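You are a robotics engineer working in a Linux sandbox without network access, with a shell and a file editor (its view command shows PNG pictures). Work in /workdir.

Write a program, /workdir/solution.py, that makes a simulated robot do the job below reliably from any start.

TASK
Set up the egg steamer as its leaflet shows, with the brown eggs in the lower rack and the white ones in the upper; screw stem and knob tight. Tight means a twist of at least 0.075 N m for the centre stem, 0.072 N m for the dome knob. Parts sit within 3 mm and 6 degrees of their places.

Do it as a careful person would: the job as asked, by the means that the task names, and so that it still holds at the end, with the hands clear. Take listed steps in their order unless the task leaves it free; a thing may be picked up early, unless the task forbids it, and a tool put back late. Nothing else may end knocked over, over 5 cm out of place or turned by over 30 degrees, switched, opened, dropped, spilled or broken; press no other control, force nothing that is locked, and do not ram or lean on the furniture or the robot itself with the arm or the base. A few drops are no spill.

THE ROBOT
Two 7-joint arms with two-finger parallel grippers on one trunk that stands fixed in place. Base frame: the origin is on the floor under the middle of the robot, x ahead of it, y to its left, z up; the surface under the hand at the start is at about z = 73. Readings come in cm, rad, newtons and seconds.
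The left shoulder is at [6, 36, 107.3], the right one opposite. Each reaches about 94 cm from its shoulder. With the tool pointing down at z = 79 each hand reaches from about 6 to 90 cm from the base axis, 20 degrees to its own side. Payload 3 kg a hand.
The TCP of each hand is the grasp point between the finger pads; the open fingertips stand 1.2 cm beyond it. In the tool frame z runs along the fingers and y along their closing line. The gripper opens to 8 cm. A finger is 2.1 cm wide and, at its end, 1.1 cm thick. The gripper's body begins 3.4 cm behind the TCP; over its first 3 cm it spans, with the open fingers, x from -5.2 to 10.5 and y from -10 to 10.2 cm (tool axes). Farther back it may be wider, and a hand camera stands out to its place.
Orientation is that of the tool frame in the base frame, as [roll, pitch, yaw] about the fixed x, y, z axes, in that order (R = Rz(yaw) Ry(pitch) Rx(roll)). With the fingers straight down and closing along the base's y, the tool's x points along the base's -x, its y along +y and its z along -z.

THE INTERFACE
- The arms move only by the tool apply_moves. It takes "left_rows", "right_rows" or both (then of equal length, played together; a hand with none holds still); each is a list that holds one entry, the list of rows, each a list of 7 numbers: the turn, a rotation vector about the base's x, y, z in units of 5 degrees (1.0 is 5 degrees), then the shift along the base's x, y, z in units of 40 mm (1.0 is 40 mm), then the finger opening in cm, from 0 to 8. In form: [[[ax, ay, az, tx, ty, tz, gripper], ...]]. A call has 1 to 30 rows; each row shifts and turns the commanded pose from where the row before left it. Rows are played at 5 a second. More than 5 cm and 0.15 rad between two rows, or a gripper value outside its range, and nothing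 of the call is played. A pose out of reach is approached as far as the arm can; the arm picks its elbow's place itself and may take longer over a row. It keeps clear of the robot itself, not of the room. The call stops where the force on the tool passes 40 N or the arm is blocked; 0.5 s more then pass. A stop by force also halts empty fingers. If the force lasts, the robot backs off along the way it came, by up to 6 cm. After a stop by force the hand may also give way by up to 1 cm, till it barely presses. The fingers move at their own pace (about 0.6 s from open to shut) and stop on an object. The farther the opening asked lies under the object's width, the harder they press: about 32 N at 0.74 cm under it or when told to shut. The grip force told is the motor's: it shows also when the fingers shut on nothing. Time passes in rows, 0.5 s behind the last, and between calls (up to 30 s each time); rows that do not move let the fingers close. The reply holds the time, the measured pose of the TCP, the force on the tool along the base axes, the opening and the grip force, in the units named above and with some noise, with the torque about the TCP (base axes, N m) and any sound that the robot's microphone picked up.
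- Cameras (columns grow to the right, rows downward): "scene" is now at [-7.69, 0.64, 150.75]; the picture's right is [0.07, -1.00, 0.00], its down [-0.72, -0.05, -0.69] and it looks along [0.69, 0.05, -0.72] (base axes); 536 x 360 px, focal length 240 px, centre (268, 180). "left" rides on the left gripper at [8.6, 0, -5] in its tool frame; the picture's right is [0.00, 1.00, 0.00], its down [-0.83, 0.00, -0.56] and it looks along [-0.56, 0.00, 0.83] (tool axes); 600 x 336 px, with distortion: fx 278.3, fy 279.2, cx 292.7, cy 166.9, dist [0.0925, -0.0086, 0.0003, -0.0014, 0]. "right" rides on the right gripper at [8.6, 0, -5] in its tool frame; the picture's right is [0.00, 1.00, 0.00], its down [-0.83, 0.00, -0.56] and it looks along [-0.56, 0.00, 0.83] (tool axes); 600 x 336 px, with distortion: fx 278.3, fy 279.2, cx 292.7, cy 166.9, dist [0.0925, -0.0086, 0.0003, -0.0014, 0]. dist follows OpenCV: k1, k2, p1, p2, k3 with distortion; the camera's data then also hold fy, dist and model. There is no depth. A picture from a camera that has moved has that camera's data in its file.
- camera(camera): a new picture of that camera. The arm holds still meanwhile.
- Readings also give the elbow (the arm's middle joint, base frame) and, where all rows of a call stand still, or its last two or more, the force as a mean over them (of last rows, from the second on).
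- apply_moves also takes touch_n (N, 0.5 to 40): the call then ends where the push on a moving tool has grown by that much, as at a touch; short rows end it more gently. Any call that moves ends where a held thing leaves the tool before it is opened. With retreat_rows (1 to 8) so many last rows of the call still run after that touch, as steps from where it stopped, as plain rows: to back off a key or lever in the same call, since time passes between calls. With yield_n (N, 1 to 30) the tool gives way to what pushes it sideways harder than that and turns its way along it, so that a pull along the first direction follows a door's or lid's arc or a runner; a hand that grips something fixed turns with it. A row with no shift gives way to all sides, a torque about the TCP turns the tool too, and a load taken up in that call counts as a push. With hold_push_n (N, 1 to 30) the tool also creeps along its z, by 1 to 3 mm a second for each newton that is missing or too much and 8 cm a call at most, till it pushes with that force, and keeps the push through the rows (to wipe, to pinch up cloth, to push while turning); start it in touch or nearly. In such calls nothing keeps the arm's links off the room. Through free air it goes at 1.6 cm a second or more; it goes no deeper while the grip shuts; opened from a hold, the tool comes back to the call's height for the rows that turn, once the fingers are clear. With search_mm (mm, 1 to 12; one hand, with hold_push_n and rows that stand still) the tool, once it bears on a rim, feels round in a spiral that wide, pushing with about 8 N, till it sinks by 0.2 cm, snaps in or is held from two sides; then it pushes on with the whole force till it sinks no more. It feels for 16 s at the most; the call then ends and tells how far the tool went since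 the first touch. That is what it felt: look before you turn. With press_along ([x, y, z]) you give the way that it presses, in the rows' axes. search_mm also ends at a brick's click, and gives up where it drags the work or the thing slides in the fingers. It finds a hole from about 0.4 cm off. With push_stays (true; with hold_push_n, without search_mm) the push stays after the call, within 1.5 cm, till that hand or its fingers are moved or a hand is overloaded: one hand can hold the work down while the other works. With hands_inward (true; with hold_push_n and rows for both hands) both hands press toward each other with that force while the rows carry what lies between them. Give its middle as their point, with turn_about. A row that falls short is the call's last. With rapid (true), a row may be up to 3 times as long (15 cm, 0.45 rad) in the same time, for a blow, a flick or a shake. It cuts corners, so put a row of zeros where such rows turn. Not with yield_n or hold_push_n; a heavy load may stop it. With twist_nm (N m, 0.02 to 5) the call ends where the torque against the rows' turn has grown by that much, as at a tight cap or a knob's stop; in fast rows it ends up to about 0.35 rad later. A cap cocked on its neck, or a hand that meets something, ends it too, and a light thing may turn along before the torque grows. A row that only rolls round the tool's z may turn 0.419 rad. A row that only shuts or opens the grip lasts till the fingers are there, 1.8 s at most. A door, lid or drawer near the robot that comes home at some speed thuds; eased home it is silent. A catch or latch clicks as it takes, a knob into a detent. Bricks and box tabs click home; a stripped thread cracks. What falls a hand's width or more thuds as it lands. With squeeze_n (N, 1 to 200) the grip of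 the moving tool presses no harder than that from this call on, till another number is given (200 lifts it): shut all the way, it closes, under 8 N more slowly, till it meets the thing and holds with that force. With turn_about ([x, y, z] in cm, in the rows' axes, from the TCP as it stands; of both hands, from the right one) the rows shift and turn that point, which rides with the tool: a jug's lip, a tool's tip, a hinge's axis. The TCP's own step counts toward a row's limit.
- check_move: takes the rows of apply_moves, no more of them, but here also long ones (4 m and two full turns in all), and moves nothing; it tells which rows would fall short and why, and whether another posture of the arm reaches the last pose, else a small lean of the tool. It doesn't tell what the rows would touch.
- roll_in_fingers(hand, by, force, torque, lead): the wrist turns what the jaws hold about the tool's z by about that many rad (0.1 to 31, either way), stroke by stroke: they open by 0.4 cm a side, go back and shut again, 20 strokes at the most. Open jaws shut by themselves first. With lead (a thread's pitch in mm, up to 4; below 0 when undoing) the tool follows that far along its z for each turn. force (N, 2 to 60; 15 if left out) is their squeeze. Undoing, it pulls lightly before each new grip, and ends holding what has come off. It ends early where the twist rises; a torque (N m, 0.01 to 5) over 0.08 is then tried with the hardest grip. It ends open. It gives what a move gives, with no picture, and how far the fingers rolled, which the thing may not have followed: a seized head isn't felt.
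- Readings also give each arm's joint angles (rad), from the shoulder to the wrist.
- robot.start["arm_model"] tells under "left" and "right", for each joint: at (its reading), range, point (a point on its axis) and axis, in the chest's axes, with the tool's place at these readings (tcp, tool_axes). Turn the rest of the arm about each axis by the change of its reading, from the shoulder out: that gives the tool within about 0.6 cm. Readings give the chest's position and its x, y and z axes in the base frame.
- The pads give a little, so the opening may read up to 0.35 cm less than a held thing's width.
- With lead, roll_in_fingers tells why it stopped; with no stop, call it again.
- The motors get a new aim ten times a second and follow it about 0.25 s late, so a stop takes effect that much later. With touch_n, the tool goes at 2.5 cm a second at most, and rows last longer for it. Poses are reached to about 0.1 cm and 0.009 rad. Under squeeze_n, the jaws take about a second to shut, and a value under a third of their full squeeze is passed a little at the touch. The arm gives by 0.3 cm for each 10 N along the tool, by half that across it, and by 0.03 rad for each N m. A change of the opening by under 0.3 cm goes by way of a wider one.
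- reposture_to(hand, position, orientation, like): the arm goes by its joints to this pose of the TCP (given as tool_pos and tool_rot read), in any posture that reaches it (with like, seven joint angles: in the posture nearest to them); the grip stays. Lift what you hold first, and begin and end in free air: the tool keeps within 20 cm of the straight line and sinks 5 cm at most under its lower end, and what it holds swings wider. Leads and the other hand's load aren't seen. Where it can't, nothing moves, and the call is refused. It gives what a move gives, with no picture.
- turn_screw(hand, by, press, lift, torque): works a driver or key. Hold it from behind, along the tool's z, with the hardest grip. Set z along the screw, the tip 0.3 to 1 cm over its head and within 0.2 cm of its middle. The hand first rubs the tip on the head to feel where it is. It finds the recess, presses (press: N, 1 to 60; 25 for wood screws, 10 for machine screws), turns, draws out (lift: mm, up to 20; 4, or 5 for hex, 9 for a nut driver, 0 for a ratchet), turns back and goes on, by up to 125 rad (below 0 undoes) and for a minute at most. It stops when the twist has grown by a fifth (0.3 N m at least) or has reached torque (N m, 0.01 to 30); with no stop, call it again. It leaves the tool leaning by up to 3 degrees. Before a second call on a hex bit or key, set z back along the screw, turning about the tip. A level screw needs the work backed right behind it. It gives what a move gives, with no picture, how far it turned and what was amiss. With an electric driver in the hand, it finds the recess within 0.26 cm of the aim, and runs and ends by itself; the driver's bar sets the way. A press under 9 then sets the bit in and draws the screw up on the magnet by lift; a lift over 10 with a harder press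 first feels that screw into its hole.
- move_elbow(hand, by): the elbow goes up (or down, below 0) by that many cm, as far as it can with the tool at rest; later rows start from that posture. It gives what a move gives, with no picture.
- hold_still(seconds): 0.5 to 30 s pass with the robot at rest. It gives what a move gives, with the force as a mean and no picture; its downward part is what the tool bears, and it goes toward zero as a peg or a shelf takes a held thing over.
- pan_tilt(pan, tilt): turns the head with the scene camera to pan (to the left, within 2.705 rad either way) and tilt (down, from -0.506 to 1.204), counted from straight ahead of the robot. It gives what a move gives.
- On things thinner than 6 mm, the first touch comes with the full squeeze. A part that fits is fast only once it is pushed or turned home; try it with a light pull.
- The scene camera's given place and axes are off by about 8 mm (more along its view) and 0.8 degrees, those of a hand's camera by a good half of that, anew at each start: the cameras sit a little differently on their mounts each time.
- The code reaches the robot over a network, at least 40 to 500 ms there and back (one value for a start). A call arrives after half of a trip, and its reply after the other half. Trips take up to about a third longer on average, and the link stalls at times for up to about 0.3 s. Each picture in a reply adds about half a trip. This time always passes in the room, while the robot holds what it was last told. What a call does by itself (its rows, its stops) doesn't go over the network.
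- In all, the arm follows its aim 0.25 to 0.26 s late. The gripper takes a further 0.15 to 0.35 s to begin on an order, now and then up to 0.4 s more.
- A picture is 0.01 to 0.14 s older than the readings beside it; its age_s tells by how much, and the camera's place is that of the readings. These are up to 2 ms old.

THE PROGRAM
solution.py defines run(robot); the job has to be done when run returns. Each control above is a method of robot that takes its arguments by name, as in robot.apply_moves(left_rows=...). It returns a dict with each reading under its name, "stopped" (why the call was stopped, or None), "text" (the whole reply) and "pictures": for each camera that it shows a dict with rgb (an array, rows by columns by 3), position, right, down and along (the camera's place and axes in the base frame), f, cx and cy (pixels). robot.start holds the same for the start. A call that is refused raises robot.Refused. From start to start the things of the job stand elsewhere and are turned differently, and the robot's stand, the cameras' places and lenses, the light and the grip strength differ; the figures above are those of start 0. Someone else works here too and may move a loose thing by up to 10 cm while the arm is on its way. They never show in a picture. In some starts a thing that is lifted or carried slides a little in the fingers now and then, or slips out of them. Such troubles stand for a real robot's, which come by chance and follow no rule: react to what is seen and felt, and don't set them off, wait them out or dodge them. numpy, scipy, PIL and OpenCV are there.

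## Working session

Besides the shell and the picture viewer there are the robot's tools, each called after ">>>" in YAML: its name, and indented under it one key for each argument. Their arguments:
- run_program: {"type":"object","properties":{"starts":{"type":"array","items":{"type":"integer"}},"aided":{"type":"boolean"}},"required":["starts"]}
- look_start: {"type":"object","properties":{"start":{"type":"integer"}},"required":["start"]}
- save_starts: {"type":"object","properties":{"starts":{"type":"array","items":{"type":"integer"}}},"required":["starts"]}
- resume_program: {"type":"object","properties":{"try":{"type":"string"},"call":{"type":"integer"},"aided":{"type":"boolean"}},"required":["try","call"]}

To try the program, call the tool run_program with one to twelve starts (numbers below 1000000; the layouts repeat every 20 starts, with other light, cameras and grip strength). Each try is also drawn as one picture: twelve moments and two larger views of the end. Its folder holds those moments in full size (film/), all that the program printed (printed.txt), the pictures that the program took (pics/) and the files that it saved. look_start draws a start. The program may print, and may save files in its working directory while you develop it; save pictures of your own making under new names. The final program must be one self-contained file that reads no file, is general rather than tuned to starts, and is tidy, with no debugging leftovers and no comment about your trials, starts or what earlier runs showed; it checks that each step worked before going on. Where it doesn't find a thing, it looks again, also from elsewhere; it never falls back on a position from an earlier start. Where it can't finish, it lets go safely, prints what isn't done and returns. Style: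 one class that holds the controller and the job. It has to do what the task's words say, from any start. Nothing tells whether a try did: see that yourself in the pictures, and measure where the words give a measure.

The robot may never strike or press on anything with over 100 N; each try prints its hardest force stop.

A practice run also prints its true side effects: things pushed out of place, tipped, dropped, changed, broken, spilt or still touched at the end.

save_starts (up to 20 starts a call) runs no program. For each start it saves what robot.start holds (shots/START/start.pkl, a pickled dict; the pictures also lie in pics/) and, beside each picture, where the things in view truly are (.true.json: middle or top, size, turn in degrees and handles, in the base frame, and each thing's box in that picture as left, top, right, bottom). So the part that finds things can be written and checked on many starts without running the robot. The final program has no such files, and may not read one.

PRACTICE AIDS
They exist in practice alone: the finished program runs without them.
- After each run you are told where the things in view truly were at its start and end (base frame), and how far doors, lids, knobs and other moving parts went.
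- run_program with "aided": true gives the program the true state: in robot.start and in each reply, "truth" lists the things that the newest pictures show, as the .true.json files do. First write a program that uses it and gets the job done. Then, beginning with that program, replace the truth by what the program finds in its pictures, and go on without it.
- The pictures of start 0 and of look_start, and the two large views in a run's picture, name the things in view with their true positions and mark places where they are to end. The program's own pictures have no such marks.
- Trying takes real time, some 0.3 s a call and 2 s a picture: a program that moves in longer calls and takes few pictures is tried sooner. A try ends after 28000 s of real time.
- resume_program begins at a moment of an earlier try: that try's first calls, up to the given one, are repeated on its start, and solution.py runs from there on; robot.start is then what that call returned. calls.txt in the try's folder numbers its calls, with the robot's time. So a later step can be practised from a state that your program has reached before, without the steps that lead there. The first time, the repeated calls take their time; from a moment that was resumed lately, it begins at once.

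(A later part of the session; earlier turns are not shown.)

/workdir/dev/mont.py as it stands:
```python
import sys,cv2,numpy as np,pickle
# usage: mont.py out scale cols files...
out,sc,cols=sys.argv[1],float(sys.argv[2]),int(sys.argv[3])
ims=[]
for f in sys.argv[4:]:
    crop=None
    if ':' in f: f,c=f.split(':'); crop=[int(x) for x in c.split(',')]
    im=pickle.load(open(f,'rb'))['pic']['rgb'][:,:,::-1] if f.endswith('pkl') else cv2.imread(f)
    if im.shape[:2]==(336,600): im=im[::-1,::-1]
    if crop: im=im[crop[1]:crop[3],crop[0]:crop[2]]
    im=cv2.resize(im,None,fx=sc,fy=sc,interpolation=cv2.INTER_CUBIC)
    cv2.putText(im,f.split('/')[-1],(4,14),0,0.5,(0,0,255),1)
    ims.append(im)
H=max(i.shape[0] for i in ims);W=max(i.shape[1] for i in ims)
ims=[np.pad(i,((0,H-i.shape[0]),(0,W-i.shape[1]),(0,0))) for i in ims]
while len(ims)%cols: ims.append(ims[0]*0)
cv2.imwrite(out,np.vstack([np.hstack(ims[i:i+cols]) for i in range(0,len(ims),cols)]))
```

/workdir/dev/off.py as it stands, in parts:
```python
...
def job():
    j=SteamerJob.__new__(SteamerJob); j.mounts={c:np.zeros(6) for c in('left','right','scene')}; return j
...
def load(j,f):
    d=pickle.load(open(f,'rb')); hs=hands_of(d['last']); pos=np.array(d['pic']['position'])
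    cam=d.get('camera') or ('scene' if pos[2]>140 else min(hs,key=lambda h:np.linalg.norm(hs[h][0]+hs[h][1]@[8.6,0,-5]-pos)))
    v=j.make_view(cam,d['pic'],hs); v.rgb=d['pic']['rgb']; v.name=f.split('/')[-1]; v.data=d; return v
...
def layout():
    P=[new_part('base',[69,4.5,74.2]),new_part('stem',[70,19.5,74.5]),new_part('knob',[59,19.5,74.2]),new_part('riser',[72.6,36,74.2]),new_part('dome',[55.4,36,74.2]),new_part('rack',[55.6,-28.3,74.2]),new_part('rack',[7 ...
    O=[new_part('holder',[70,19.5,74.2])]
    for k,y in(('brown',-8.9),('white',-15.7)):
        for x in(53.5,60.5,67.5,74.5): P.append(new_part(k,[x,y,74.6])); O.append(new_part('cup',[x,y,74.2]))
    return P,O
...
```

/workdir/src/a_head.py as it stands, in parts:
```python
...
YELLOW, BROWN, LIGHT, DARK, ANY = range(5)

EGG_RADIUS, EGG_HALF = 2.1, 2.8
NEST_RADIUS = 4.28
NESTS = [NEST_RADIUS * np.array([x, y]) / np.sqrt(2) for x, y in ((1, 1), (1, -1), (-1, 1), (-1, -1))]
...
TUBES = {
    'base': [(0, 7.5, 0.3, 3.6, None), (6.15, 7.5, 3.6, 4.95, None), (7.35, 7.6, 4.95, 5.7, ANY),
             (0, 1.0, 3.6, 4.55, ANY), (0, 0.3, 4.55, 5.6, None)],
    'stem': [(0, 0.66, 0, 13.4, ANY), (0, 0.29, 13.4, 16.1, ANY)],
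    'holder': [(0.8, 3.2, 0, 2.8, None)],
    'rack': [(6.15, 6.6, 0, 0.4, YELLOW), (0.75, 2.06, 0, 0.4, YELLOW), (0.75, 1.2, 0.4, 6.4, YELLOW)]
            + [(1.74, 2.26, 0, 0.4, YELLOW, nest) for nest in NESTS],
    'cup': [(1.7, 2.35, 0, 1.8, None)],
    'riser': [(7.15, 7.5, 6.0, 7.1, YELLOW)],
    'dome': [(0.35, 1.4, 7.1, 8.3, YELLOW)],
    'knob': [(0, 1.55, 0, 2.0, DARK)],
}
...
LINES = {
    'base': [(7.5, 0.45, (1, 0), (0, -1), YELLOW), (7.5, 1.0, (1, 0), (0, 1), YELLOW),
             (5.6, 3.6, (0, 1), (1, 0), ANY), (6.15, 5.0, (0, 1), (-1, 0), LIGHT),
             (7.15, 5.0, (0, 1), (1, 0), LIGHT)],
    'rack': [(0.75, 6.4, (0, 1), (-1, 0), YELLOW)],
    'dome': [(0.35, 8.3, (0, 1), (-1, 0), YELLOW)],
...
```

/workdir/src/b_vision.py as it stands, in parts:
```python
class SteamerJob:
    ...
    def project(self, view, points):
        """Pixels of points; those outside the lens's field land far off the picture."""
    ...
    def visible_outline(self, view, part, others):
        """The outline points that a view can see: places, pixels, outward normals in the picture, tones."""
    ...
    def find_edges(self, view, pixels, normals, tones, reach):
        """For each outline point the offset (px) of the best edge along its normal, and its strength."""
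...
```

```bash
cd /workdir/dev && cat > t2.py <<'EOF'
# per-feature residuals
from off import *
import collections
j=job(); j.mounts=pickle.load(open('m0.pkl','rb'))
fs=sorted(glob.glob('../runs/005_start0/c[lr]?.pkl'))+[f for f in sorted(glob.glob('../runs/004_start0/*.pkl')) if 'grip' not in f]
V=[load(j,f) for f in fs]
P,O=layout()
if len(sys.argv)>1:
    j.fit(V,[([p],[1e-4]*6) for p in P],O,reaches=(2.5,2),calibrate=True); print(j.mounts); pickle.dump(j.mounts,open('m0.pkl','wb'))
F=collections.defaultdict(list)
for v in V:
    for p in P:
        pts,px,n,t=j.visible_outline(v,p,P+O)
        if not len(pts): continue
        g,s=j.find_edges(v,px,n,t,4)
        pull=np.stack([np.sum((j.project(v,pts+.01*a)-px)*n,1) for a in np.eye(3)],1)/.01
        L=pts-p.pos
        if p.kind=='rack':
            for k,c in enumerate(NESTS):
                d=np.linalg.norm(L[:,:2]-c,axis=1)
                for tb in TUBES['rack'][-1:]:
                    m=(abs(d-tb[0])<1e-3)|(abs(d-tb[1])<1e-3)
                    L[m,:2]-=c
        r=np.hypot(L[:,0],L[:,1]); out=L*[1,1,0]/r[:,None]
        zs={round(x,2) for tb in TUBES.get(p.kind,[]) for x in tb[2:4]}|{round(l[1],2) for l in LINES.get(p.kind,[])}
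        for i in range(len(pts)):
            if p.kind in EGG_TONES: key=(p.kind,0,round(L[i,2]*2)/2)
            else: key=(p.kind,round(r[i],2),round(L[i,2],2) if min(abs(L[i,2]-z) for z in zs)<1e-4 else -1)
            F[key].append((pull[i]@out[i],pull[i,2],g[i],s[i],1))
for key in sorted(F):
    a=np.array(F[key]); A=a[:,:2]; g=a[:,2]; w=np.minimum(a[:,3]/.05,1)
    x=np.zeros(2)
    for wd in (3,2,1.5,1,.7,.7,.5,.5):
        ww=w/(1+((g-A@x)/wd)**2)**2
        x=np.linalg.solve((A.T*ww)@A+np.eye(2)*3,(A.T*ww)@g)
    C=np.linalg.inv((A.T*ww)@A+np.eye(2)*3)
    res=g-A@x
    print(key,len(a),'dr,dz',x.round(3),'sd',np.sqrt(np.diag(C)).round(3),'share %.2f -> %.2f'%(np.mean((abs(g)<.9)&(w>0)),np.mean((abs(res)<.9)&(w>0))),'str %.3f'%np.median(a[:,3]))
EOF
python t2.py
```

```text
('base', np.float64(1.0), -1) 53 dr,dz [-0.01 -0.  ] sd [0.016 0.577] share 0.74 -> 0.75 str 0.059
('base', np.float64(1.0), np.float64(3.6)) 107 dr,dz [-0.011  0.011] sd [0.02  0.028] share 0.77 -> 0.77 str 0.062
('base', np.float64(1.0), np.float64(4.55)) 89 dr,dz [-0.02   0.029] sd [0.03  0.051] share 0.43 -> 0.42 str 0.024
('base', np.float64(5.6), np.float64(3.6)) 780 dr,dz [-0.007  0.022] sd [0.005 0.009] share 0.76 -> 0.76 str 0.068
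('base', np.float64(6.15), np.float64(5.0)) 1084 dr,dz [ 0.023 -0.019] sd [0.004 0.006] share 0.75 -> 0.79 str 0.078
('base', np.float64(7.15), np.float64(5.0)) 838 dr,dz [-0.021  0.039] sd [0.007 0.007] share 0.63 -> 0.65 str 0.112
('base', np.float64(7.35), np.float64(4.95)) 630 dr,dz [-0.083 -0.033] sd [0.014 0.017] share 0.27 -> 0.51 str 0.110
('base', np.float64(7.35), np.float64(5.7)) 585 dr,dz [-0.049 -0.106] sd [0.009 0.01 ] share 0.43 -> 0.54 str 0.083
('base', np.float64(7.5), np.float64(0.45)) 545 dr,dz [0.037 0.522] sd [0.025 0.048] share 0.09 -> 0.48 str 0.000
('base', np.float64(7.5), np.float64(1.0)) 374 dr,dz [0.012 0.413] sd [0.037 0.047] share 0.00 -> 0.32 str 0.000
('base', np.float64(7.6), -1) 38 dr,dz [-0.001 -0.   ] sd [0.011 0.577] share 0.74 -> 0.74 str 0.093
('base', np.float64(7.6), np.float64(4.95)) 615 dr,dz [-0.011  0.079] sd [0.006 0.009] share 0.53 -> 0.63 str 0.094
('base', np.float64(7.6), np.float64(5.7)) 861 dr,dz [ 0.01  -0.035] sd [0.006 0.009] share 0.67 -> 0.70 str 0.096
('brown', 0, 1.5) 308 dr,dz [-0.018  0.112] sd [0.075 0.193] share 0.58 -> 0.77 str 0.023
('brown', 0, 2.0) 250 dr,dz [-0.017  0.091] sd [0.051 0.224] share 0.72 -> 0.78 str 0.029
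('brown', 0, 2.5) 278 dr,dz [0.019 0.203] sd [0.018 0.188] share 0.82 -> 0.82 str 0.036
('brown', 0, 3.0) 260 dr,dz [0.029 0.046] sd [0.012 0.186] share 0.75 -> 0.84 str 0.045
('brown', 0, 3.5) 253 dr,dz [-0.011  0.309] sd [0.032 0.158] share 0.61 -> 0.87 str 0.057
('brown', 0, 4.0) 268 dr,dz [ 0.088 -0.026] sd [0.045 0.125] share 0.40 -> 0.82 str 0.068
('brown', 0, 4.5) 301 dr,dz [0.045 0.026] sd [0.047 0.081] share 0.54 -> 0.89 str 0.073
('brown', 0, 5.0) 199 dr,dz [ 0.142 -0.1  ] sd [0.056 0.061] share 0.73 -> 0.82 str 0.072
('brown', 0, 5.5) 138 dr,dz [ 0.164 -0.089] sd [0.072 0.036] share 0.70 -> 0.73 str 0.065
('dome', np.float64(0.35), np.float64(8.3)) 70 dr,dz [-0.013 -0.024] sd [0.013 0.022] share 0.71 -> 0.67 str 0.067
('dome', np.float64(1.4), -1) 28 dr,dz [-0.044 -0.   ] sd [0.017 0.577] share 0.61 -> 0.82 str 0.085
('dome', np.float64(1.4), np.float64(7.1)) 50 dr,dz [-0.04   0.005] sd [0.02  0.026] share 0.84 -> 0.98 str 0.062
('dome', np.float64(1.4), np.float64(8.3)) 84 dr,dz [-0.015  0.069] sd [0.021 0.029] share 0.65 -> 0.70 str 0.078
('knob', np.float64(1.55), -1) 159 dr,dz [ 0.035 -0.   ] sd [0.011 0.577] share 0.50 -> 0.60 str 0.043
('knob', np.float64(1.55), np.float64(0.0)) 183 dr,dz [0.002 0.072] sd [0.015 0.027] share 0.74 -> 0.83 str 0.054
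('knob', np.float64(1.55), np.float64(2.0)) 216 dr,dz [-0.079 -0.214] sd [0.017 0.025] share 0.20 -> 0.71 str 0.041
('rack', np.float64(0.75), np.float64(6.4)) 199 dr,dz [-0.057 -0.057] sd [0.008 0.014] share 0.59 -> 0.85 str 0.052
('rack', np.float64(1.2), -1) 530 dr,dz [-0.017 -0.   ] sd [0.007 0.577] share 0.49 -> 0.51 str 0.037
('rack', np.float64(1.2), np.float64(0.4)) 157 dr,dz [-0.149  0.067] sd [0.051 0.219] share 0.06 -> 0.11 str 0.000
('rack', np.float64(1.2), np.float64(6.4)) 179 dr,dz [ 0.004 -0.058] sd [0.012 0.018] share 0.65 -> 0.76 str 0.070
('rack', np.float64(1.74), np.float64(0.0)) 1039 dr,dz [-0.104  0.026] sd [0.007 0.013] share 0.47 -> 0.83 str 0.084
('rack', np.float64(1.74), np.float64(0.4)) 884 dr,dz [-0.051 -0.032] sd [0.007 0.013] share 0.74 -> 0.83 str 0.103
('rack', np.float64(2.06), -1) 24 dr,dz [ 0.003 -0.   ] sd [0.027 0.577] share 0.75 -> 0.75 str 0.043
('rack', np.float64(2.06), np.float64(0.0)) 141 dr,dz [0.021 0.246] sd [0.02  0.043] share 0.63 -> 0.77 str 0.070
('rack', np.float64(2.06), np.float64(0.4)) 259 dr,dz [ 0.02  -0.022] sd [0.015 0.042] share 0.49 -> 0.51 str 0.038
('rack', np.float64(2.26), -1) 85 dr,dz [-0.001 -0.   ] sd [0.014 0.577] share 0.86 -> 0.85 str 0.097
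('rack', np.float64(2.26), np.float64(0.0)) 778 dr,dz [-0.002  0.183] sd [0.008 0.02 ] share 0.55 -> 0.74 str 0.091
('rack', np.float64(2.26), np.float64(0.4)) 1416 dr,dz [-0.011  0.017] sd [0.006 0.011] share 0.68 -> 0.68 str 0.097
('rack', np.float64(6.15), np.float64(0.0)) 676 dr,dz [0.013 0.186] sd [0.009 0.022] share 0.45 -> 0.84 str 0.097
('rack', np.float64(6.15), np.float64(0.4)) 634 dr,dz [0.021 0.018] sd [0.009 0.018] share 0.57 -> 0.58 str 0.099
('rack', np.float64(6.6), -1) 33 dr,dz [-0.013 -0.   ] sd [0.021 0.577] share 0.97 -> 0.91 str 0.112
('rack', np.float64(6.6), np.float64(0.0)) 671 dr,dz [-0.032  0.083] sd [0.007 0.015] share 0.64 -> 0.87 str 0.103
('rack', np.float64(6.6), np.float64(0.4)) 1161 dr,dz [-0.029  0.012] sd [0.006 0.011] share 0.95 -> 0.97 str 0.113
('riser', np.float64(7.15), np.float64(6.0)) 547 dr,dz [ 0.068 -0.098] sd [0.013 0.015] share 0.40 -> 0.49 str 0.054
('riser', np.float64(7.15), np.float64(7.1)) 394 dr,dz [ 0.112 -0.025] sd [0.011 0.016] share 0.30 -> 0.75 str 0.075
('riser', np.float64(7.5), -1) 43 dr,dz [ 0.002 -0.   ] sd [0.015 0.577] share 0.88 -> 0.88 str 0.090
('riser', np.float64(7.5), np.float64(6.0)) 424 dr,dz [-0.058  0.107] sd [0.009 0.016] share 0.21 -> 0.83 str 0.056
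('riser', np.float64(7.5), np.float64(7.1)) 583 dr,dz [-0.009  0.022] sd [0.01 0.01] share 0.69 -> 0.69 str 0.099
('stem', np.float64(0.29), -1) 108 dr,dz [-0.02 -0.  ] sd [0.011 0.577] share 0.52 -> 0.58 str 0.073
('stem', np.float64(0.29), np.float64(13.4)) 49 dr,dz [0.002 0.102] sd [0.025 0.03 ] share 0.39 -> 0.57 str 0.056
('stem', np.float64(0.29), np.float64(16.1)) 49 dr,dz [-0.126 -0.026] sd [0.021 0.025] share 0.20 -> 0.65 str 0.080
('stem', np.float64(0.66), -1) 772 dr,dz [0.015 0.   ] sd [0.004 0.577] share 0.77 -> 0.80 str 0.073
('stem', np.float64(0.66), np.float64(13.4)) 40 dr,dz [-0.022 -0.116] sd [0.034 0.059] share 0.33 -> 0.60 str 0.048
('white', 0, 1.5) 204 dr,dz [-0.094 -0.137] sd [0.071 0.173] share 0.62 -> 0.76 str 0.082
('white', 0, 2.0) 318 dr,dz [0.019 0.124] sd [0.037 0.17 ] share 0.63 -> 0.62 str 0.078
('white', 0, 2.5) 361 dr,dz [0.041 0.247] sd [0.017 0.192] share 0.61 -> 0.62 str 0.071
('white', 0, 3.0) 317 dr,dz [0.03  0.024] sd [0.013 0.194] share 0.58 -> 0.67 str 0.074
('white', 0, 3.5) 333 dr,dz [0.025 0.149] sd [0.031 0.149] share 0.57 -> 0.77 str 0.113
('white', 0, 4.0) 364 dr,dz [0.036 0.152] sd [0.045 0.123] share 0.40 -> 0.85 str 0.131
('white', 0, 4.5) 221 dr,dz [0.049 0.063] sd [0.053 0.092] share 0.38 -> 0.87 str 0.168
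('white', 0, 5.0) 178 dr,dz [0.035 0.009] sd [0.054 0.059] share 0.69 -> 0.84 str 0.163
('white', 0, 5.5) 118 dr,dz [ 0.053 -0.063] sd [0.056 0.025] share 0.81 -> 0.90 str 0.123
```

```bash
cd /workdir/runs/004_start0 && ls *.pkl | tr '\n' ' ' && python ../../dev/mont.py ../../dev/v.png 1.5 2 egg_side.pkl rack_side.pkl knob_side.pkl stem_side.pkl ring_side.pkl dome_side.pkl
```

```text
base_obl.pkl base_obl2.pkl base_side.pkl base_top.pkl dome_obl.pkl dome_side.pkl dome_top.pkl egg_side.pkl egg_top.pkl grip_a.pkl grip_b.pkl grip_c.pkl grip_s.pkl knob_obl.pkl knob_side.pkl knob_top.pkl rack_obl.pkl rack_side.pkl rack_top.pkl ring_obl.pkl ring_top.pkl stem_side.pkl stem_tip.pkl Traceback (most recent call last):
  File "/workdir/runs/004_start0/../../dev/mont.py", line 8, in <module>
    im=pickle.load(open(f,'rb'))['pic']['rgb'][:,:,::-1] if f.endswith('pkl') else cv2.imread(f)
                   ~~~~^^^^^^^^
FileNotFoundError: [Errno 2] No such file or directory: 'ring_side.pkl'
```

View /workdir/dev/v.png

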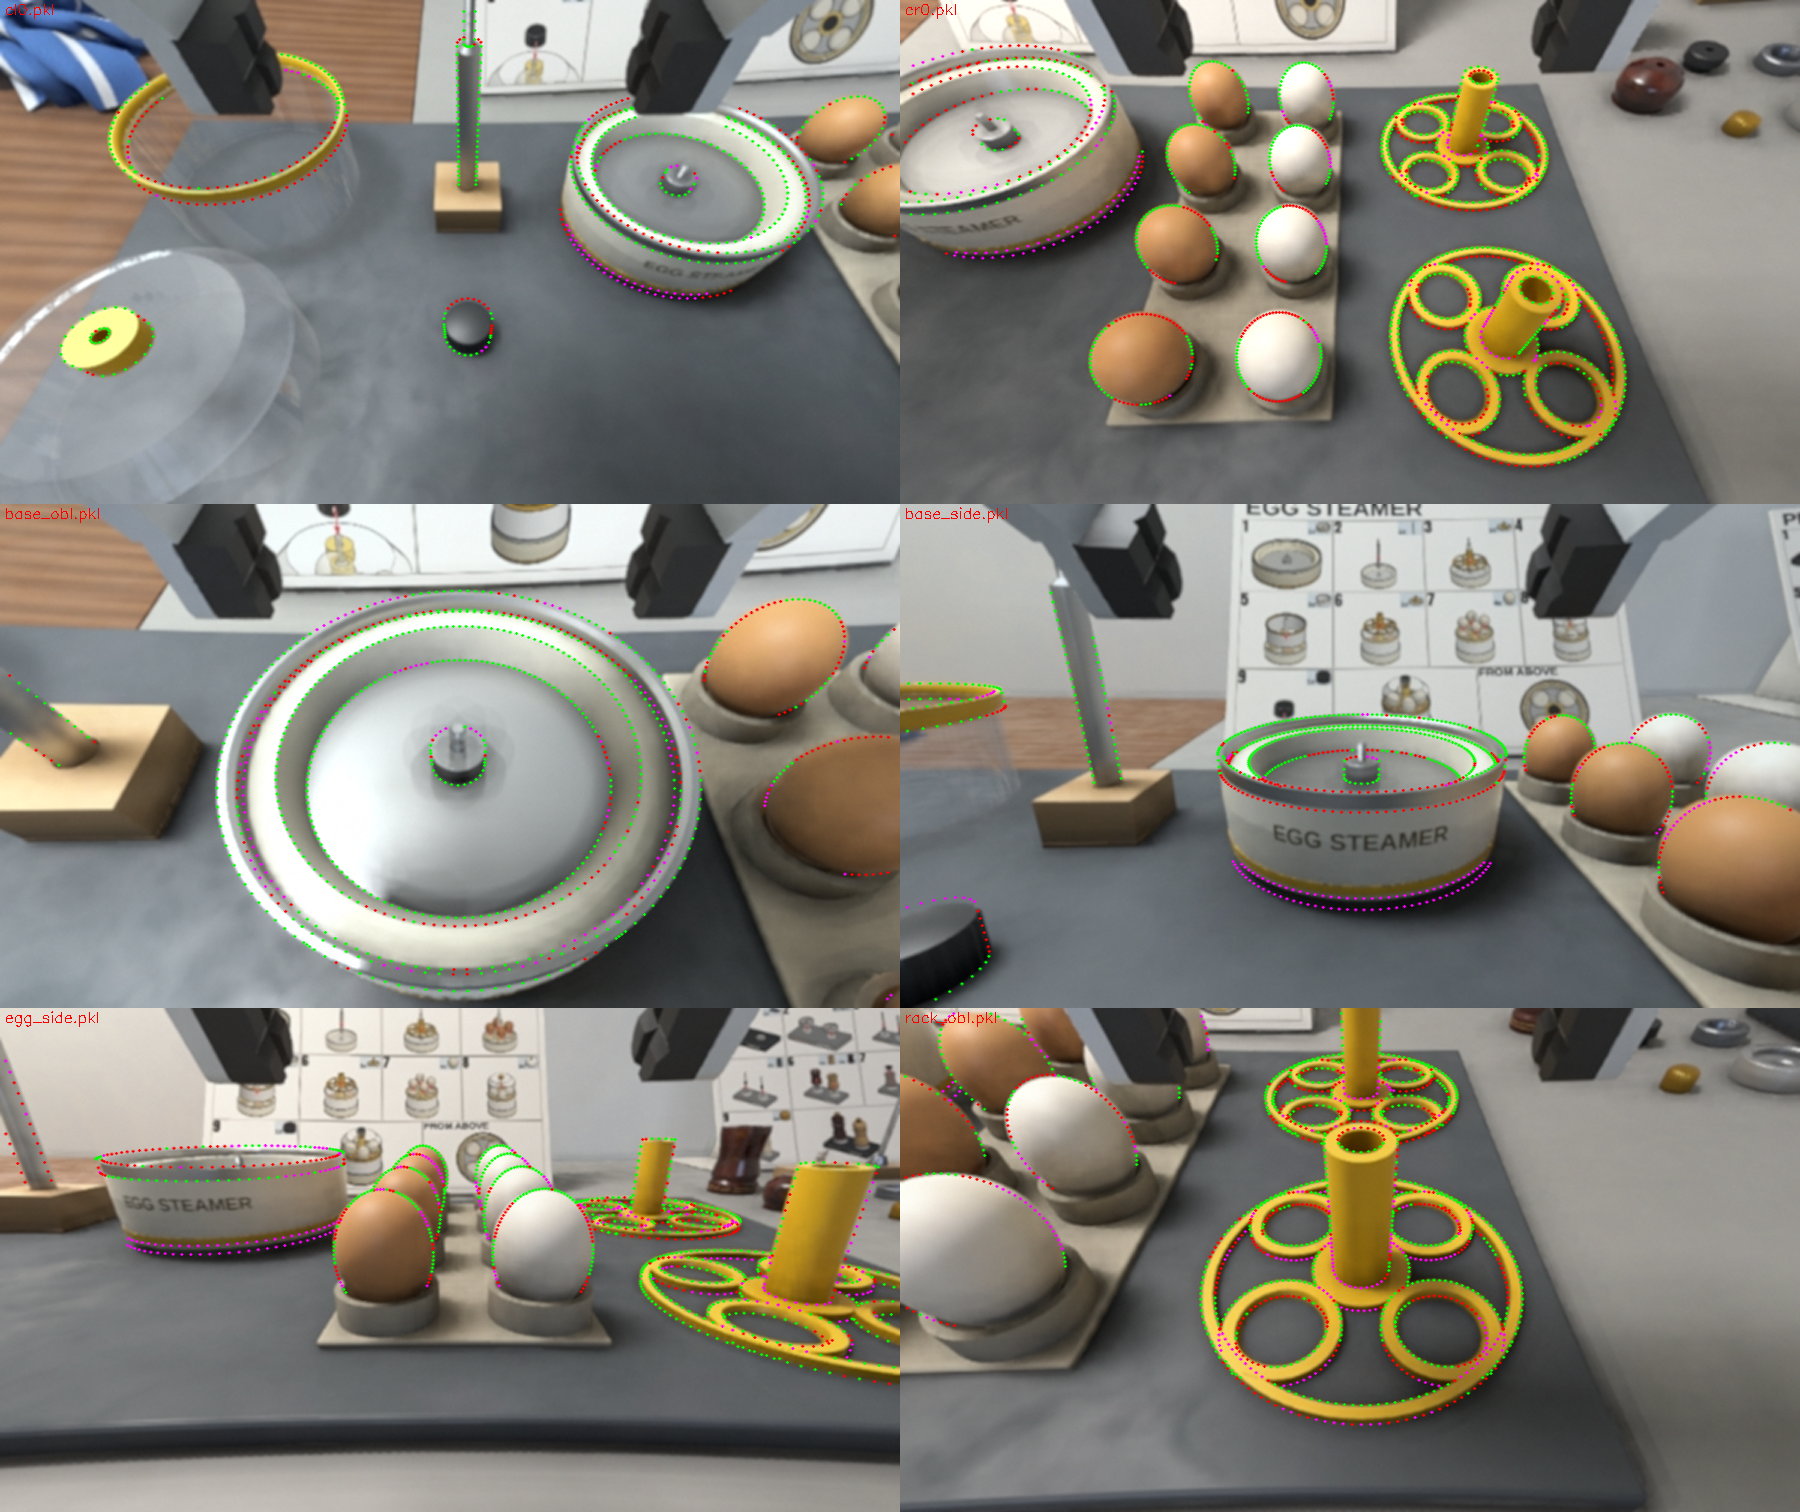

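```bash
cd /workdir/runs/004_start0 && python ../../dev/mont.py ../../dev/v.png 1.3 2 rack_side.pkl knob_side.pkl stem_side.pkl stem_tip.pkl ring_obl.pkl dome_side.pkl
```

```text
(no output)
```

View /workdir/dev/v.png

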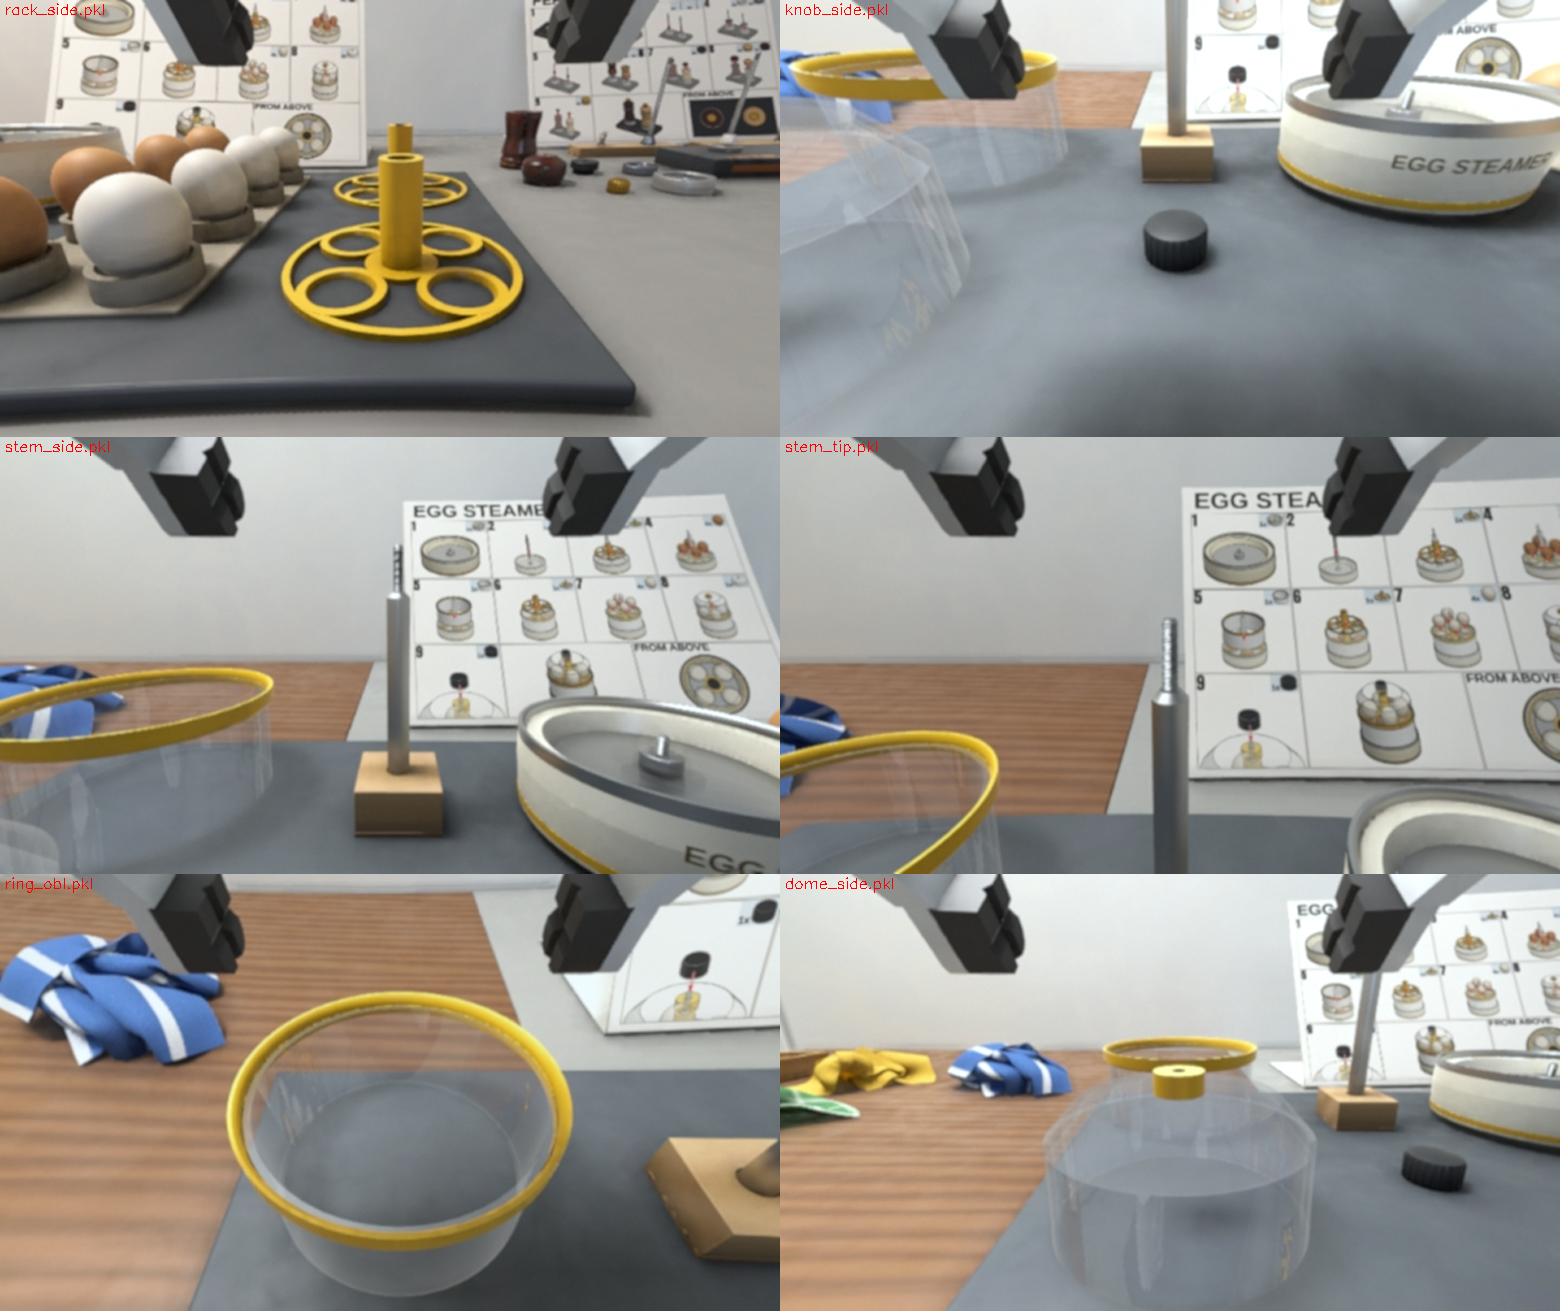

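```bash
cd /workdir && python - <<'EOF'
s=open('src/a_head.py').read()
s=s.replace("(7.35, 7.6, 4.95, 5.7, ANY)","(7.3, 7.6, 5.0, 5.66, ANY)")
s=s.replace("'stem': [(0, 0.66, 0, 13.4, ANY), (0, 0.29, 13.4, 16.1, ANY)]","'stem': [(0, 0.67, 0, 13.25, ANY), (0, 0.27, 13.25, 16.05, ANY)]")
s=s.replace("""[(6.15, 6.6, 0, 0.4, YELLOW), (0.75, 2.06, 0, 0.4, YELLOW), (0.75, 1.2, 0.4, 6.4, YELLOW)]
            + [(1.74, 2.26, 0, 0.4, YELLOW, nest) for nest in NESTS]""","""[(6.17, 6.58, 0.14, 0.4, YELLOW), (0.7, 2.07, 0.14, 0.4, YELLOW), (0.7, 1.19, 0.2, 6.36, YELLOW)]
            + [(1.68, 2.25, 0.14, 0.4, YELLOW, nest) for nest in NESTS]""")
s=s.replace("(7.15, 7.5, 6.0, 7.1, YELLOW)","(7.25, 7.47, 6.1, 7.1, YELLOW)")
s=s.replace("(0.35, 1.4, 7.1, 8.3, YELLOW)","(0.35, 1.37, 7.1, 8.33, YELLOW)")
s=s.replace("(0, 1.55, 0, 2.0, DARK)","(0, 1.56, 0.05, 1.72, DARK)")
s=s.replace("(7.5, 0.45, (1, 0), (0, -1), YELLOW), (7.5, 1.0, (1, 0), (0, 1), YELLOW)","(7.5, 0.95, (1, 0), (0, -1), YELLOW), (7.5, 1.42, (1, 0), (0, 1), YELLOW)")
s=s.replace("(0.75, 6.4, (0, 1), (-1, 0), YELLOW)","(0.7, 6.36, (0, 1), (-1, 0), YELLOW)")
s=s.replace("EGG_RADIUS, EGG_HALF = 2.1, 2.8","EGG_RADIUS, EGG_HALF = 2.14, 2.82")
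open('src/a_head.py','w').write(s)
EOF
cd dev && python t2.py c | sed 's/np.float64//g' | cut -c1-130; cut -c1-170 ../runs/007_start0/printed.txt | sed -n 14,42p; cut -c1-260 ../runs/006_start0/printed.txt
```

```text
{'left': array([-0.249,  0.027,  0.43 , -0.004,  0.008, -0.   ]), 'right': array([ 0.084, -0.765,  0.16 ,  0.007,  0.002,  0.004])
('base', (1.0), -1) 53 dr,dz [-0.01  0.  ] sd [0.015 0.577] share 0.74 -> 0.75 str 0.059
('base', (1.0), (3.6)) 106 dr,dz [-0.012  0.006] sd [0.02  0.029] share 0.80 -> 0.79 str 0.062
('base', (1.0), (4.55)) 89 dr,dz [-0.015  0.023] sd [0.03  0.049] share 0.46 -> 0.47 str 0.024
('base', (5.6), (3.6)) 783 dr,dz [-0.007  0.015] sd [0.005 0.009] share 0.77 -> 0.76 str 0.067
('base', (6.15), (5.0)) 1093 dr,dz [ 0.026 -0.028] sd [0.004 0.006] share 0.74 -> 0.81 str 0.077
('base', (7.15), (5.0)) 798 dr,dz [-0.026  0.035] sd [0.01  0.009] share 0.64 -> 0.65 str 0.115
('base', (7.3), (5.0)) 791 dr,dz [-0.115 -0.002] sd [0.011 0.01 ] share 0.39 -> 0.66 str 0.119
('base', (7.3), (5.66)) 581 dr,dz [-0.023 -0.076] sd [0.01 0.01] share 0.43 -> 0.57 str 0.084
('base', (7.5), (0.95)) 540 dr,dz [0.077 0.175] sd [0.016 0.017] share 0.55 -> 0.75 str 0.037
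('base', (7.5), (1.42)) 372 dr,dz [-0.08  0.04] sd [0.015 0.016] share 0.48 -> 0.77 str 0.039
('base', (7.6), -1) 34 dr,dz [-0.001 -0.   ] sd [0.013 0.577] share 0.79 -> 0.79 str 0.095
('base', (7.6), (5.0)) 614 dr,dz [-0.012  0.017] sd [0.006 0.009] share 0.66 -> 0.69 str 0.094
('base', (7.6), (5.66)) 865 dr,dz [ 0.016 -0.011] sd [0.006 0.009] share 0.69 -> 0.71 str 0.096
('brown', 0, 1.5) 303 dr,dz [-0.029  0.186] sd [0.071 0.178] share 0.31 -> 0.82 str 0.023
('brown', 0, 2.0) 261 dr,dz [-0.052  0.075] sd [0.048 0.204] share 0.55 -> 0.82 str 0.028
('brown', 0, 2.5) 267 dr,dz [-0.032  0.084] sd [0.019 0.197] share 0.71 -> 0.86 str 0.035
('brown', 0, 3.0) 272 dr,dz [-0.014  0.043] sd [0.011 0.177] share 0.85 -> 0.86 str 0.044
('brown', 0, 3.5) 249 dr,dz [-0.006  0.081] sd [0.03 0.15] share 0.91 -> 0.92 str 0.056
('brown', 0, 4.0) 267 dr,dz [ 0.043 -0.026] sd [0.042 0.117] share 0.79 -> 0.90 str 0.069
('brown', 0, 4.5) 296 dr,dz [0.012 0.026] sd [0.048 0.085] share 0.79 -> 0.90 str 0.074
('brown', 0, 5.0) 209 dr,dz [ 0.09  -0.084] sd [0.057 0.063] share 0.88 -> 0.89 str 0.071
('brown', 0, 5.5) 153 dr,dz [ 0.113 -0.107] sd [0.057 0.029] share 0.63 -> 0.82 str 0.065
('dome', (0.35), (8.3)) 66 dr,dz [-0.017 -0.029] sd [0.014 0.022] share 0.71 -> 0.73 str 0.068
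('dome', (1.37), -1) 28 dr,dz [-0.014  0.   ] sd [0.017 0.577] share 0.89 -> 0.79 str 0.085
('dome', (1.37), (7.1)) 48 dr,dz [-0.006  0.005] sd [0.022 0.028] share 0.98 -> 0.98 str 0.062
('dome', (1.37), (8.33)) 83 dr,dz [0.005 0.043] sd [0.021 0.028] share 0.69 -> 0.71 str 0.080
('knob', (1.56), -1) 133 dr,dz [ 0.022 -0.   ] sd [0.011 0.577] share 0.56 -> 0.62 str 0.046
('knob', (1.56), (0.05)) 184 dr,dz [-0.006  0.019] sd [0.015 0.026] share 0.80 -> 0.80 str 0.053
('knob', (1.56), (1.72)) 220 dr,dz [-0.049  0.005] sd [0.019 0.029] share 0.65 -> 0.72 str 0.042
('rack', (0.7), (6.36)) 196 dr,dz [-0.007  0.012] sd [0.009 0.014] share 0.86 -> 0.86 str 0.053
('rack', (1.19), -1) 546 dr,dz [-0.012 -0.   ] sd [0.007 0.577] share 0.51 -> 0.52 str 0.033
('rack', (1.19), (6.36)) 179 dr,dz [0.011 0.006] sd [0.013 0.017] share 0.76 -> 0.77 str 0.068
('rack', (1.68), (0.14)) 1020 dr,dz [-0.041 -0.102] sd [0.006 0.013] share 0.56 -> 0.83 str 0.083
('rack', (1.68), (0.4)) 862 dr,dz [ 0.005 -0.004] sd [0.007 0.012] share 0.83 -> 0.84 str 0.103
('rack', (2.07), -1) 8 dr,dz [0.001 0.   ] sd [0.036 0.577] share 0.62 -> 0.75 str 0.056
('rack', (2.07), (0.14)) 148 dr,dz [0.023 0.154] sd [0.019 0.04 ] share 0.70 -> 0.83 str 0.074
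('rack', (2.07), (0.4)) 264 dr,dz [ 0.011 -0.003] sd [0.014 0.041] share 0.54 -> 0.55 str 0.039
('rack', (2.25), -1) 32 dr,dz [0.03 0.  ] sd [0.019 0.577] share 0.78 -> 0.75 str 0.096
('rack', (2.25), (0.14)) 811 dr,dz [0.015 0.109] sd [0.008 0.02 ] share 0.73 -> 0.75 str 0.089
('rack', (2.25), (0.4)) 1406 dr,dz [0.001 0.035] sd [0.006 0.011] share 0.68 -> 0.69 str 0.097
('rack', (6.17), (0.14)) 679 dr,dz [-0.009  0.087] sd [0.009 0.02 ] share 0.84 -> 0.91 str 0.095
('rack', (6.17), (0.4)) 635 dr,dz [-0.002  0.029] sd [0.009 0.017] share 0.61 -> 0.60 str 0.100
('rack', (6.58), -1) 6 dr,dz [-0.005  0.   ] sd [0.029 0.577] share 1.00 -> 0.83 str 0.108
('rack', (6.58), (0.14)) 668 dr,dz [-0.012 -0.026] sd [0.007 0.017] share 0.88 -> 0.87 str 0.103
('rack', (6.58), (0.4)) 1163 dr,dz [-0.005  0.025] sd [0.006 0.01 ] share 0.98 -> 0.98 str 0.113
('riser', (7.25), (6.1)) 555 dr,dz [-0.107  0.302] sd [0.012 0.02 ] share 0.31 -> 0.54 str 0.057
('riser', (7.25), (7.1)) 399 dr,dz [ 0.018 -0.023] sd [0.011 0.017] share 0.66 -> 0.72 str 0.075
('riser', (7.47), -1) 36 dr,dz [0.016 0.   ] sd [0.016 0.577] share 0.75 -> 0.83 str 0.093
('riser', (7.47), (6.1)) 421 dr,dz [-0.027  0.003] sd [0.009 0.016] share 0.77 -> 0.83 str 0.056
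('riser', (7.47), (7.1)) 581 dr,dz [0.016 0.012] sd [0.01 0.01] share 0.67 -> 0.68 str 0.098
('stem', (0.27), -1) 110 dr,dz [-0.003  0.   ] sd [0.011 0.577] share 0.54 -> 0.55 str 0.078
('stem', (0.27), (13.25)) 49 dr,dz [-0.012  0.092] sd [0.039 0.089] share 0.33 -> 0.43 str 0.050
('stem', (0.27), (16.05)) 49 dr,dz [-0.103  0.018] sd [0.021 0.026] share 0.24 -> 0.71 str 0.081
('stem', (0.67), -1) 750 dr,dz [ 0.005 -0.   ] sd [0.004 0.577] share 0.80 -> 0.80 str 0.073
('stem', (0.67), (13.25)) 44 dr,dz [ 0.011 -0.099] sd [0.027 0.042] share 0.61 -> 0.66 str 0.045
('white', 0, 1.5) 208 dr,dz [-0.07   0.016] sd [0.065 0.157] share 0.34 -> 0.77 str 0.082
('white', 0, 2.0) 311 dr,dz [-0.046  0.052] sd [0.038 0.166] share 0.46 -> 0.65 str 0.081
('white', 0, 2.5) 365 dr,dz [0.027 0.438] sd [0.018 0.194] share 0.59 -> 0.61 str 0.071
('white', 0, 3.0) 314 dr,dz [-0.023  0.114] sd [0.012 0.189] share 0.71 -> 0.68 str 0.075
('white', 0, 3.5) 340 dr,dz [-0.004  0.092] sd [0.03  0.149] share 0.74 -> 0.78 str 0.110
('white', 0, 4.0) 371 dr,dz [-0.02   0.208] sd [0.042 0.115] share 0.64 -> 0.90 str 0.131
('white', 0, 4.5) 219 dr,dz [ 0.057 -0.014] sd [0.051 0.091] share 0.64 -> 0.92 str 0.170
('white', 0, 5.0) 184 dr,dz [ 0.072 -0.067] sd [0.055 0.061] share 0.83 -> 0.87 str 0.163
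('white', 0, 5.5) 129 dr,dz [ 0.08  -0.088] sd [0.051 0.023] share 0.64 -> 0.95 str 0.123
[0, 0, 0] [0. 0. 0.] [-0.06  0.    0.03]
 l t 141.2 p [69.01, 4.46, 92.02] dr [0. 0. 0.] F [0.3, 0.1, 0.1] M [0.0, -0.02, 0.0] w 1.25 32.0 q   
0 [-0.  -0.  -3.8] [0.01, -0.01, 0.14] 32.1 [] [-90.0, -87.0]
1 [ 0.1 -0.1 -7.7] [0.01, 0.0, 0.11] 32.3 [] 
2 [ -0.   -0.2 -11.6] [-0.03, 0.01, 0.11] 32.0 [] [-90.0, -90.0]
3 [ -0.   -0.2 -15.8] [0.05, -0.02, 0.07] 31.8 [] 
4 [ -0.   -0.2 -19.9] [-0.05, 0.03, 0.02] 31.8 [] [-90.0, -90.0]
5 [  0.   -0.2 -23.8] [0.05, -0.02, 0.04] 32.0 [] 
6 [  0.   -0.3 -27.8] [0.0, 0.0, 0.01] 31.7 [] [-90.0, -90.0]
7 [  0.1  -0.3 -32. ] [0.0, 0.0, 0.04] 32.4 [] 
8 [ -0.1  -0.1 -35.9] [-0.03, 0.02, 0.14] 31.8 [] [-90.0, -90.0]
9 [ -0.1  -0.1 -39.6] [-0.01, 0.01, 0.18] 32.6 [] 
10 [ -0.1  -0.2 -43.8] [-0.02, 0.01, 0.18] 32.5 [] [-90.0, -90.0]
11 [ -0.   -0.2 -47.7] [-0.03, -0.02, 0.07] 32.1 [] 
12 [ -0.1  -0.2 -58. ] [0.02, -0.04, -0.03] 32.2 [] [-90.0, -90.0]
13 [ -0.   -0.3 -67.6] [-0.05, -0.05, 0.15] 32.0 [] 
14 [  0.2  -0.3 -77.9] [-0.03, 0.02, 0.1] 31.8 [] [-90.0, -90.0]
15 [  0.   -0.4 -88.1] [-0.08, 0.03, -0.04] 31.6 [] 
16 [  0.3  -0.2 -97.7] [-0.01, 0.01, 0.15] 31.8 [] [-90.0, -90.0]
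17 [  -0.    -0.3 -107.7] [0.0, 0.05, 0.04] 31.9 [] 
18 [ 1.000e-01 -1.000e-01 -1.179e+02] [0.02, 0.06, -0.02] 32.2 [] [-90.0, -90.0]
19 [ 1.000e-01 -0.000e+00 -1.279e+02] [-0.01, -0.02, 0.11] 31.9 [] 
20 [   0.4   -0.3 -137.3] [-0.09, -0.07, 0.01] 32.0 [] [-96.0, -96.0]
21 [   0.3   -0.3 -137.3] [-0.05, -0.07, -0.03] 31.9 ['left hand out of reach, approached as far as the arm can: row 1 (row 1: joint 7 at its end (1 is at the shoulder); 
22 [   0.3   -0.3 -137.3] [-0.06, -0.02, -0.03] 32.2 ['left hand out of reach, approached as far as the arm can: row 1 (row 1: joint 7 at its end (1 is at the shoulder); 
23 [ 3.000e-01 -1.000e-01 -1.373e+02] [-0.06, -0.02, 0.0] 32.3 ['left hand out of reach, approached as far as the arm can: row 1 (row 1: joint 7 at its end (1 is at the s
24 [ 3.000e-01 -1.000e-01 -1.373e+02] [-0.05, -0.04, 0.02] 32.0 ['left hand out of reach, approached as far as the arm can: row 1 (row 1: joint 7 at its end (1 is at the 
25 [ 3.000e-01 -1.000e-01 -1.373e+02] [-0.04, -0.06, 0.04] 32.2 ['left hand out of reach, approached as far as the arm can: row 1 (row 1: joint 7 at its end (1 is at the 
clock: 194.4
 r t 1.5 p [55.06, -28.05, 101.94] dr [ 0.1  0.1 -0. ] F [1.3, 0.7, -0.2] M [-0.03, -0.01, 0.01] w 7.98 0.1 q [ 0.2 -0.1  0.   2.3  0.   0.9  0.2]  
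exact2 l t 6.2 p [69.98, 19.53, 93.01] dr [0.1 0.1 0.1] F [-0.4, 0.2, -0.1] M [-0.02, -0.01, 0.01] w 4.0 0.0 q [ 0.1  0.5  0.1  1.8 -0.1  0.9  0.3]  
exact2 l t 11.6 p [69.89, 19.51, 87.63] dr [ 0.3 -0.1 -0.1] F [-0.5, 0.3, -0.2] M [0.0, 0.0, -0.05] w 4.0 0.1 q [ 0.1  0.6  0.1  1.8 -0.1  0.8  0.3]  
 l t 14.1 p [69.9, 19.47, 87.62] dr [ 0.   0.  -0.1] F [-0.6, 0.4, 0.4] M [-0.02, -0.01, -0.03] w 1.28 21.1 q [ 0.1  0.6  0.1  1.8 -0.1  0.8  0.3]  
 l t 16.4 p [69.97, 19.53, 94.54] dr [ 0.   0.  -0.1] F [0.8, -0.2, -0.5] M [0.0, 0.02, -0.01] w 1.28 21.2 q [ 0.1  0.5  0.1  1.8 -0.1  0.9  0.3]  
exact2 l t 22.5 p [68.93, 4.54, 94.14] dr [ 0.2 -0.1  0. ] F [0.0, -0.3, -0.5] M [0.0, 0.01, -0.01] w 1.28 21.0 q [ 0.3  0.6  0.2  1.5 -0.1  1.   0.5]  
    T steamer base [69.0, 4.5, 77.0] yaw -90.0 tilt 0 [74.2, 79.9]
    T centre stem [69.0, 4.5, 89.0] yaw -90.0 tilt 0 [81.0, 97.1]
 l t 25.4 p [68.92, 4.49, 92.39] dr [0. 0. 0.] F [-2.6, 1.2, 0.1] M [0.02, -0.03, -0.02] w 1.28 21.7 q [ 0.3  0.6  0.2  1.6 -0.1  1.   0.5] stopped in row 8 (left hand): the force on the tool changed by as much as was asked; the commanded pose now lies on the 
    T steamer base [69.0, 4.5, 77.1] yaw -90.0 tilt 0 [74.2, 79.9]
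    T centre stem [69.0, 4.5, 87.3] yaw -90.0 tilt 0 [79.2, 95.3]
roll_in_fingers l t 88.7 p [69.03, 4.5, 92.18] dr [0. 0. 0.] F [0.1, -1.1, -0.4] M [-0.01, -0.02, 0.02] w 2.19 0.1 q [-0.1  0.8  0.8  1.5 -0.6  1.1 -3.4]  ['fingers rolled: 19.897', 'strokes: 7']
    T steamer base [69.0, 4.5, 77.0] yaw -90.0 tilt 0 [74.2, 79.9]
    T centre stem [69.0, 4.5, 86.9] yaw -147.0 tilt 0 [78.9, 95.0]
roll_in_fingers l t 123.9 p [69.01, 4.5, 92.08] dr [0. 0. 0.] F [-0.5, 0.2, 0.2] M [-0.02, 0.02, 0.02] w 2.19 0.0 q [ 0.1  0.7  0.4  1.5 -0.3  1.  -1.6] the twist at the wrist rose to the torque asked for ['fingers rolled: 5.009', 'strokes: 4', 'stopped: the t
    T steamer base [69.0, 4.5, 77.0] yaw -90.0 tilt 0 [74.2, 79.9]
    T centre stem [69.0, 4.5, 86.9] yaw -83.0 tilt 0 [78.8, 94.9]
roll_in_fingers l t 136.4 p [68.99, 4.49, 92.07] dr [0. 0. 0.] F [-0.3, -0.7, 0.3] M [0.0, -0.02, 0.02] w 2.19 0.1 q [ 0.1  0.7  0.5  1.5 -0.3  1.  -1.7] the twist at the wrist rose to the torque asked for ['fingers rolled: 0.035', 'strokes: 2', 'stopped: the 
    T steamer base [69.0, 4.5, 77.0] yaw -90.0 tilt 0 [74.2, 79.9]
    T centre stem [69.0, 4.5, 86.9] yaw -83.0 tilt 0 [78.8, 94.9]
 l t 138.1 p [68.99, 4.49, 92.07] dr [0. 0. 0.] F [0.8, -0.7, -0.1] M [0.04, 0.0, -0.01] w 3.98 0.0 q [ 0.1  0.7  0.5  1.5 -0.3  1.  -1.7]  
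 l t 139.5 p [68.91, 4.54, 100.08] dr [-0.   0.   0.1] F [0.3, -1.3, 0.1] M [0.0, 0.02, -0.04] w 3.98 0.1 q [ 0.1  0.6  0.5  1.5 -0.3  1.2 -1.7]  
 l t 144.3 p [60.06, 30.04, 100.01] dr [-0.2  0.1  0.3] F [-0.7, 0.3, -0.3] M [-0.01, -0.04, 0.03] w 3.98 0.1 q [-0.   0.1  0.1  2.2 -0.   0.9  0.1]  
```

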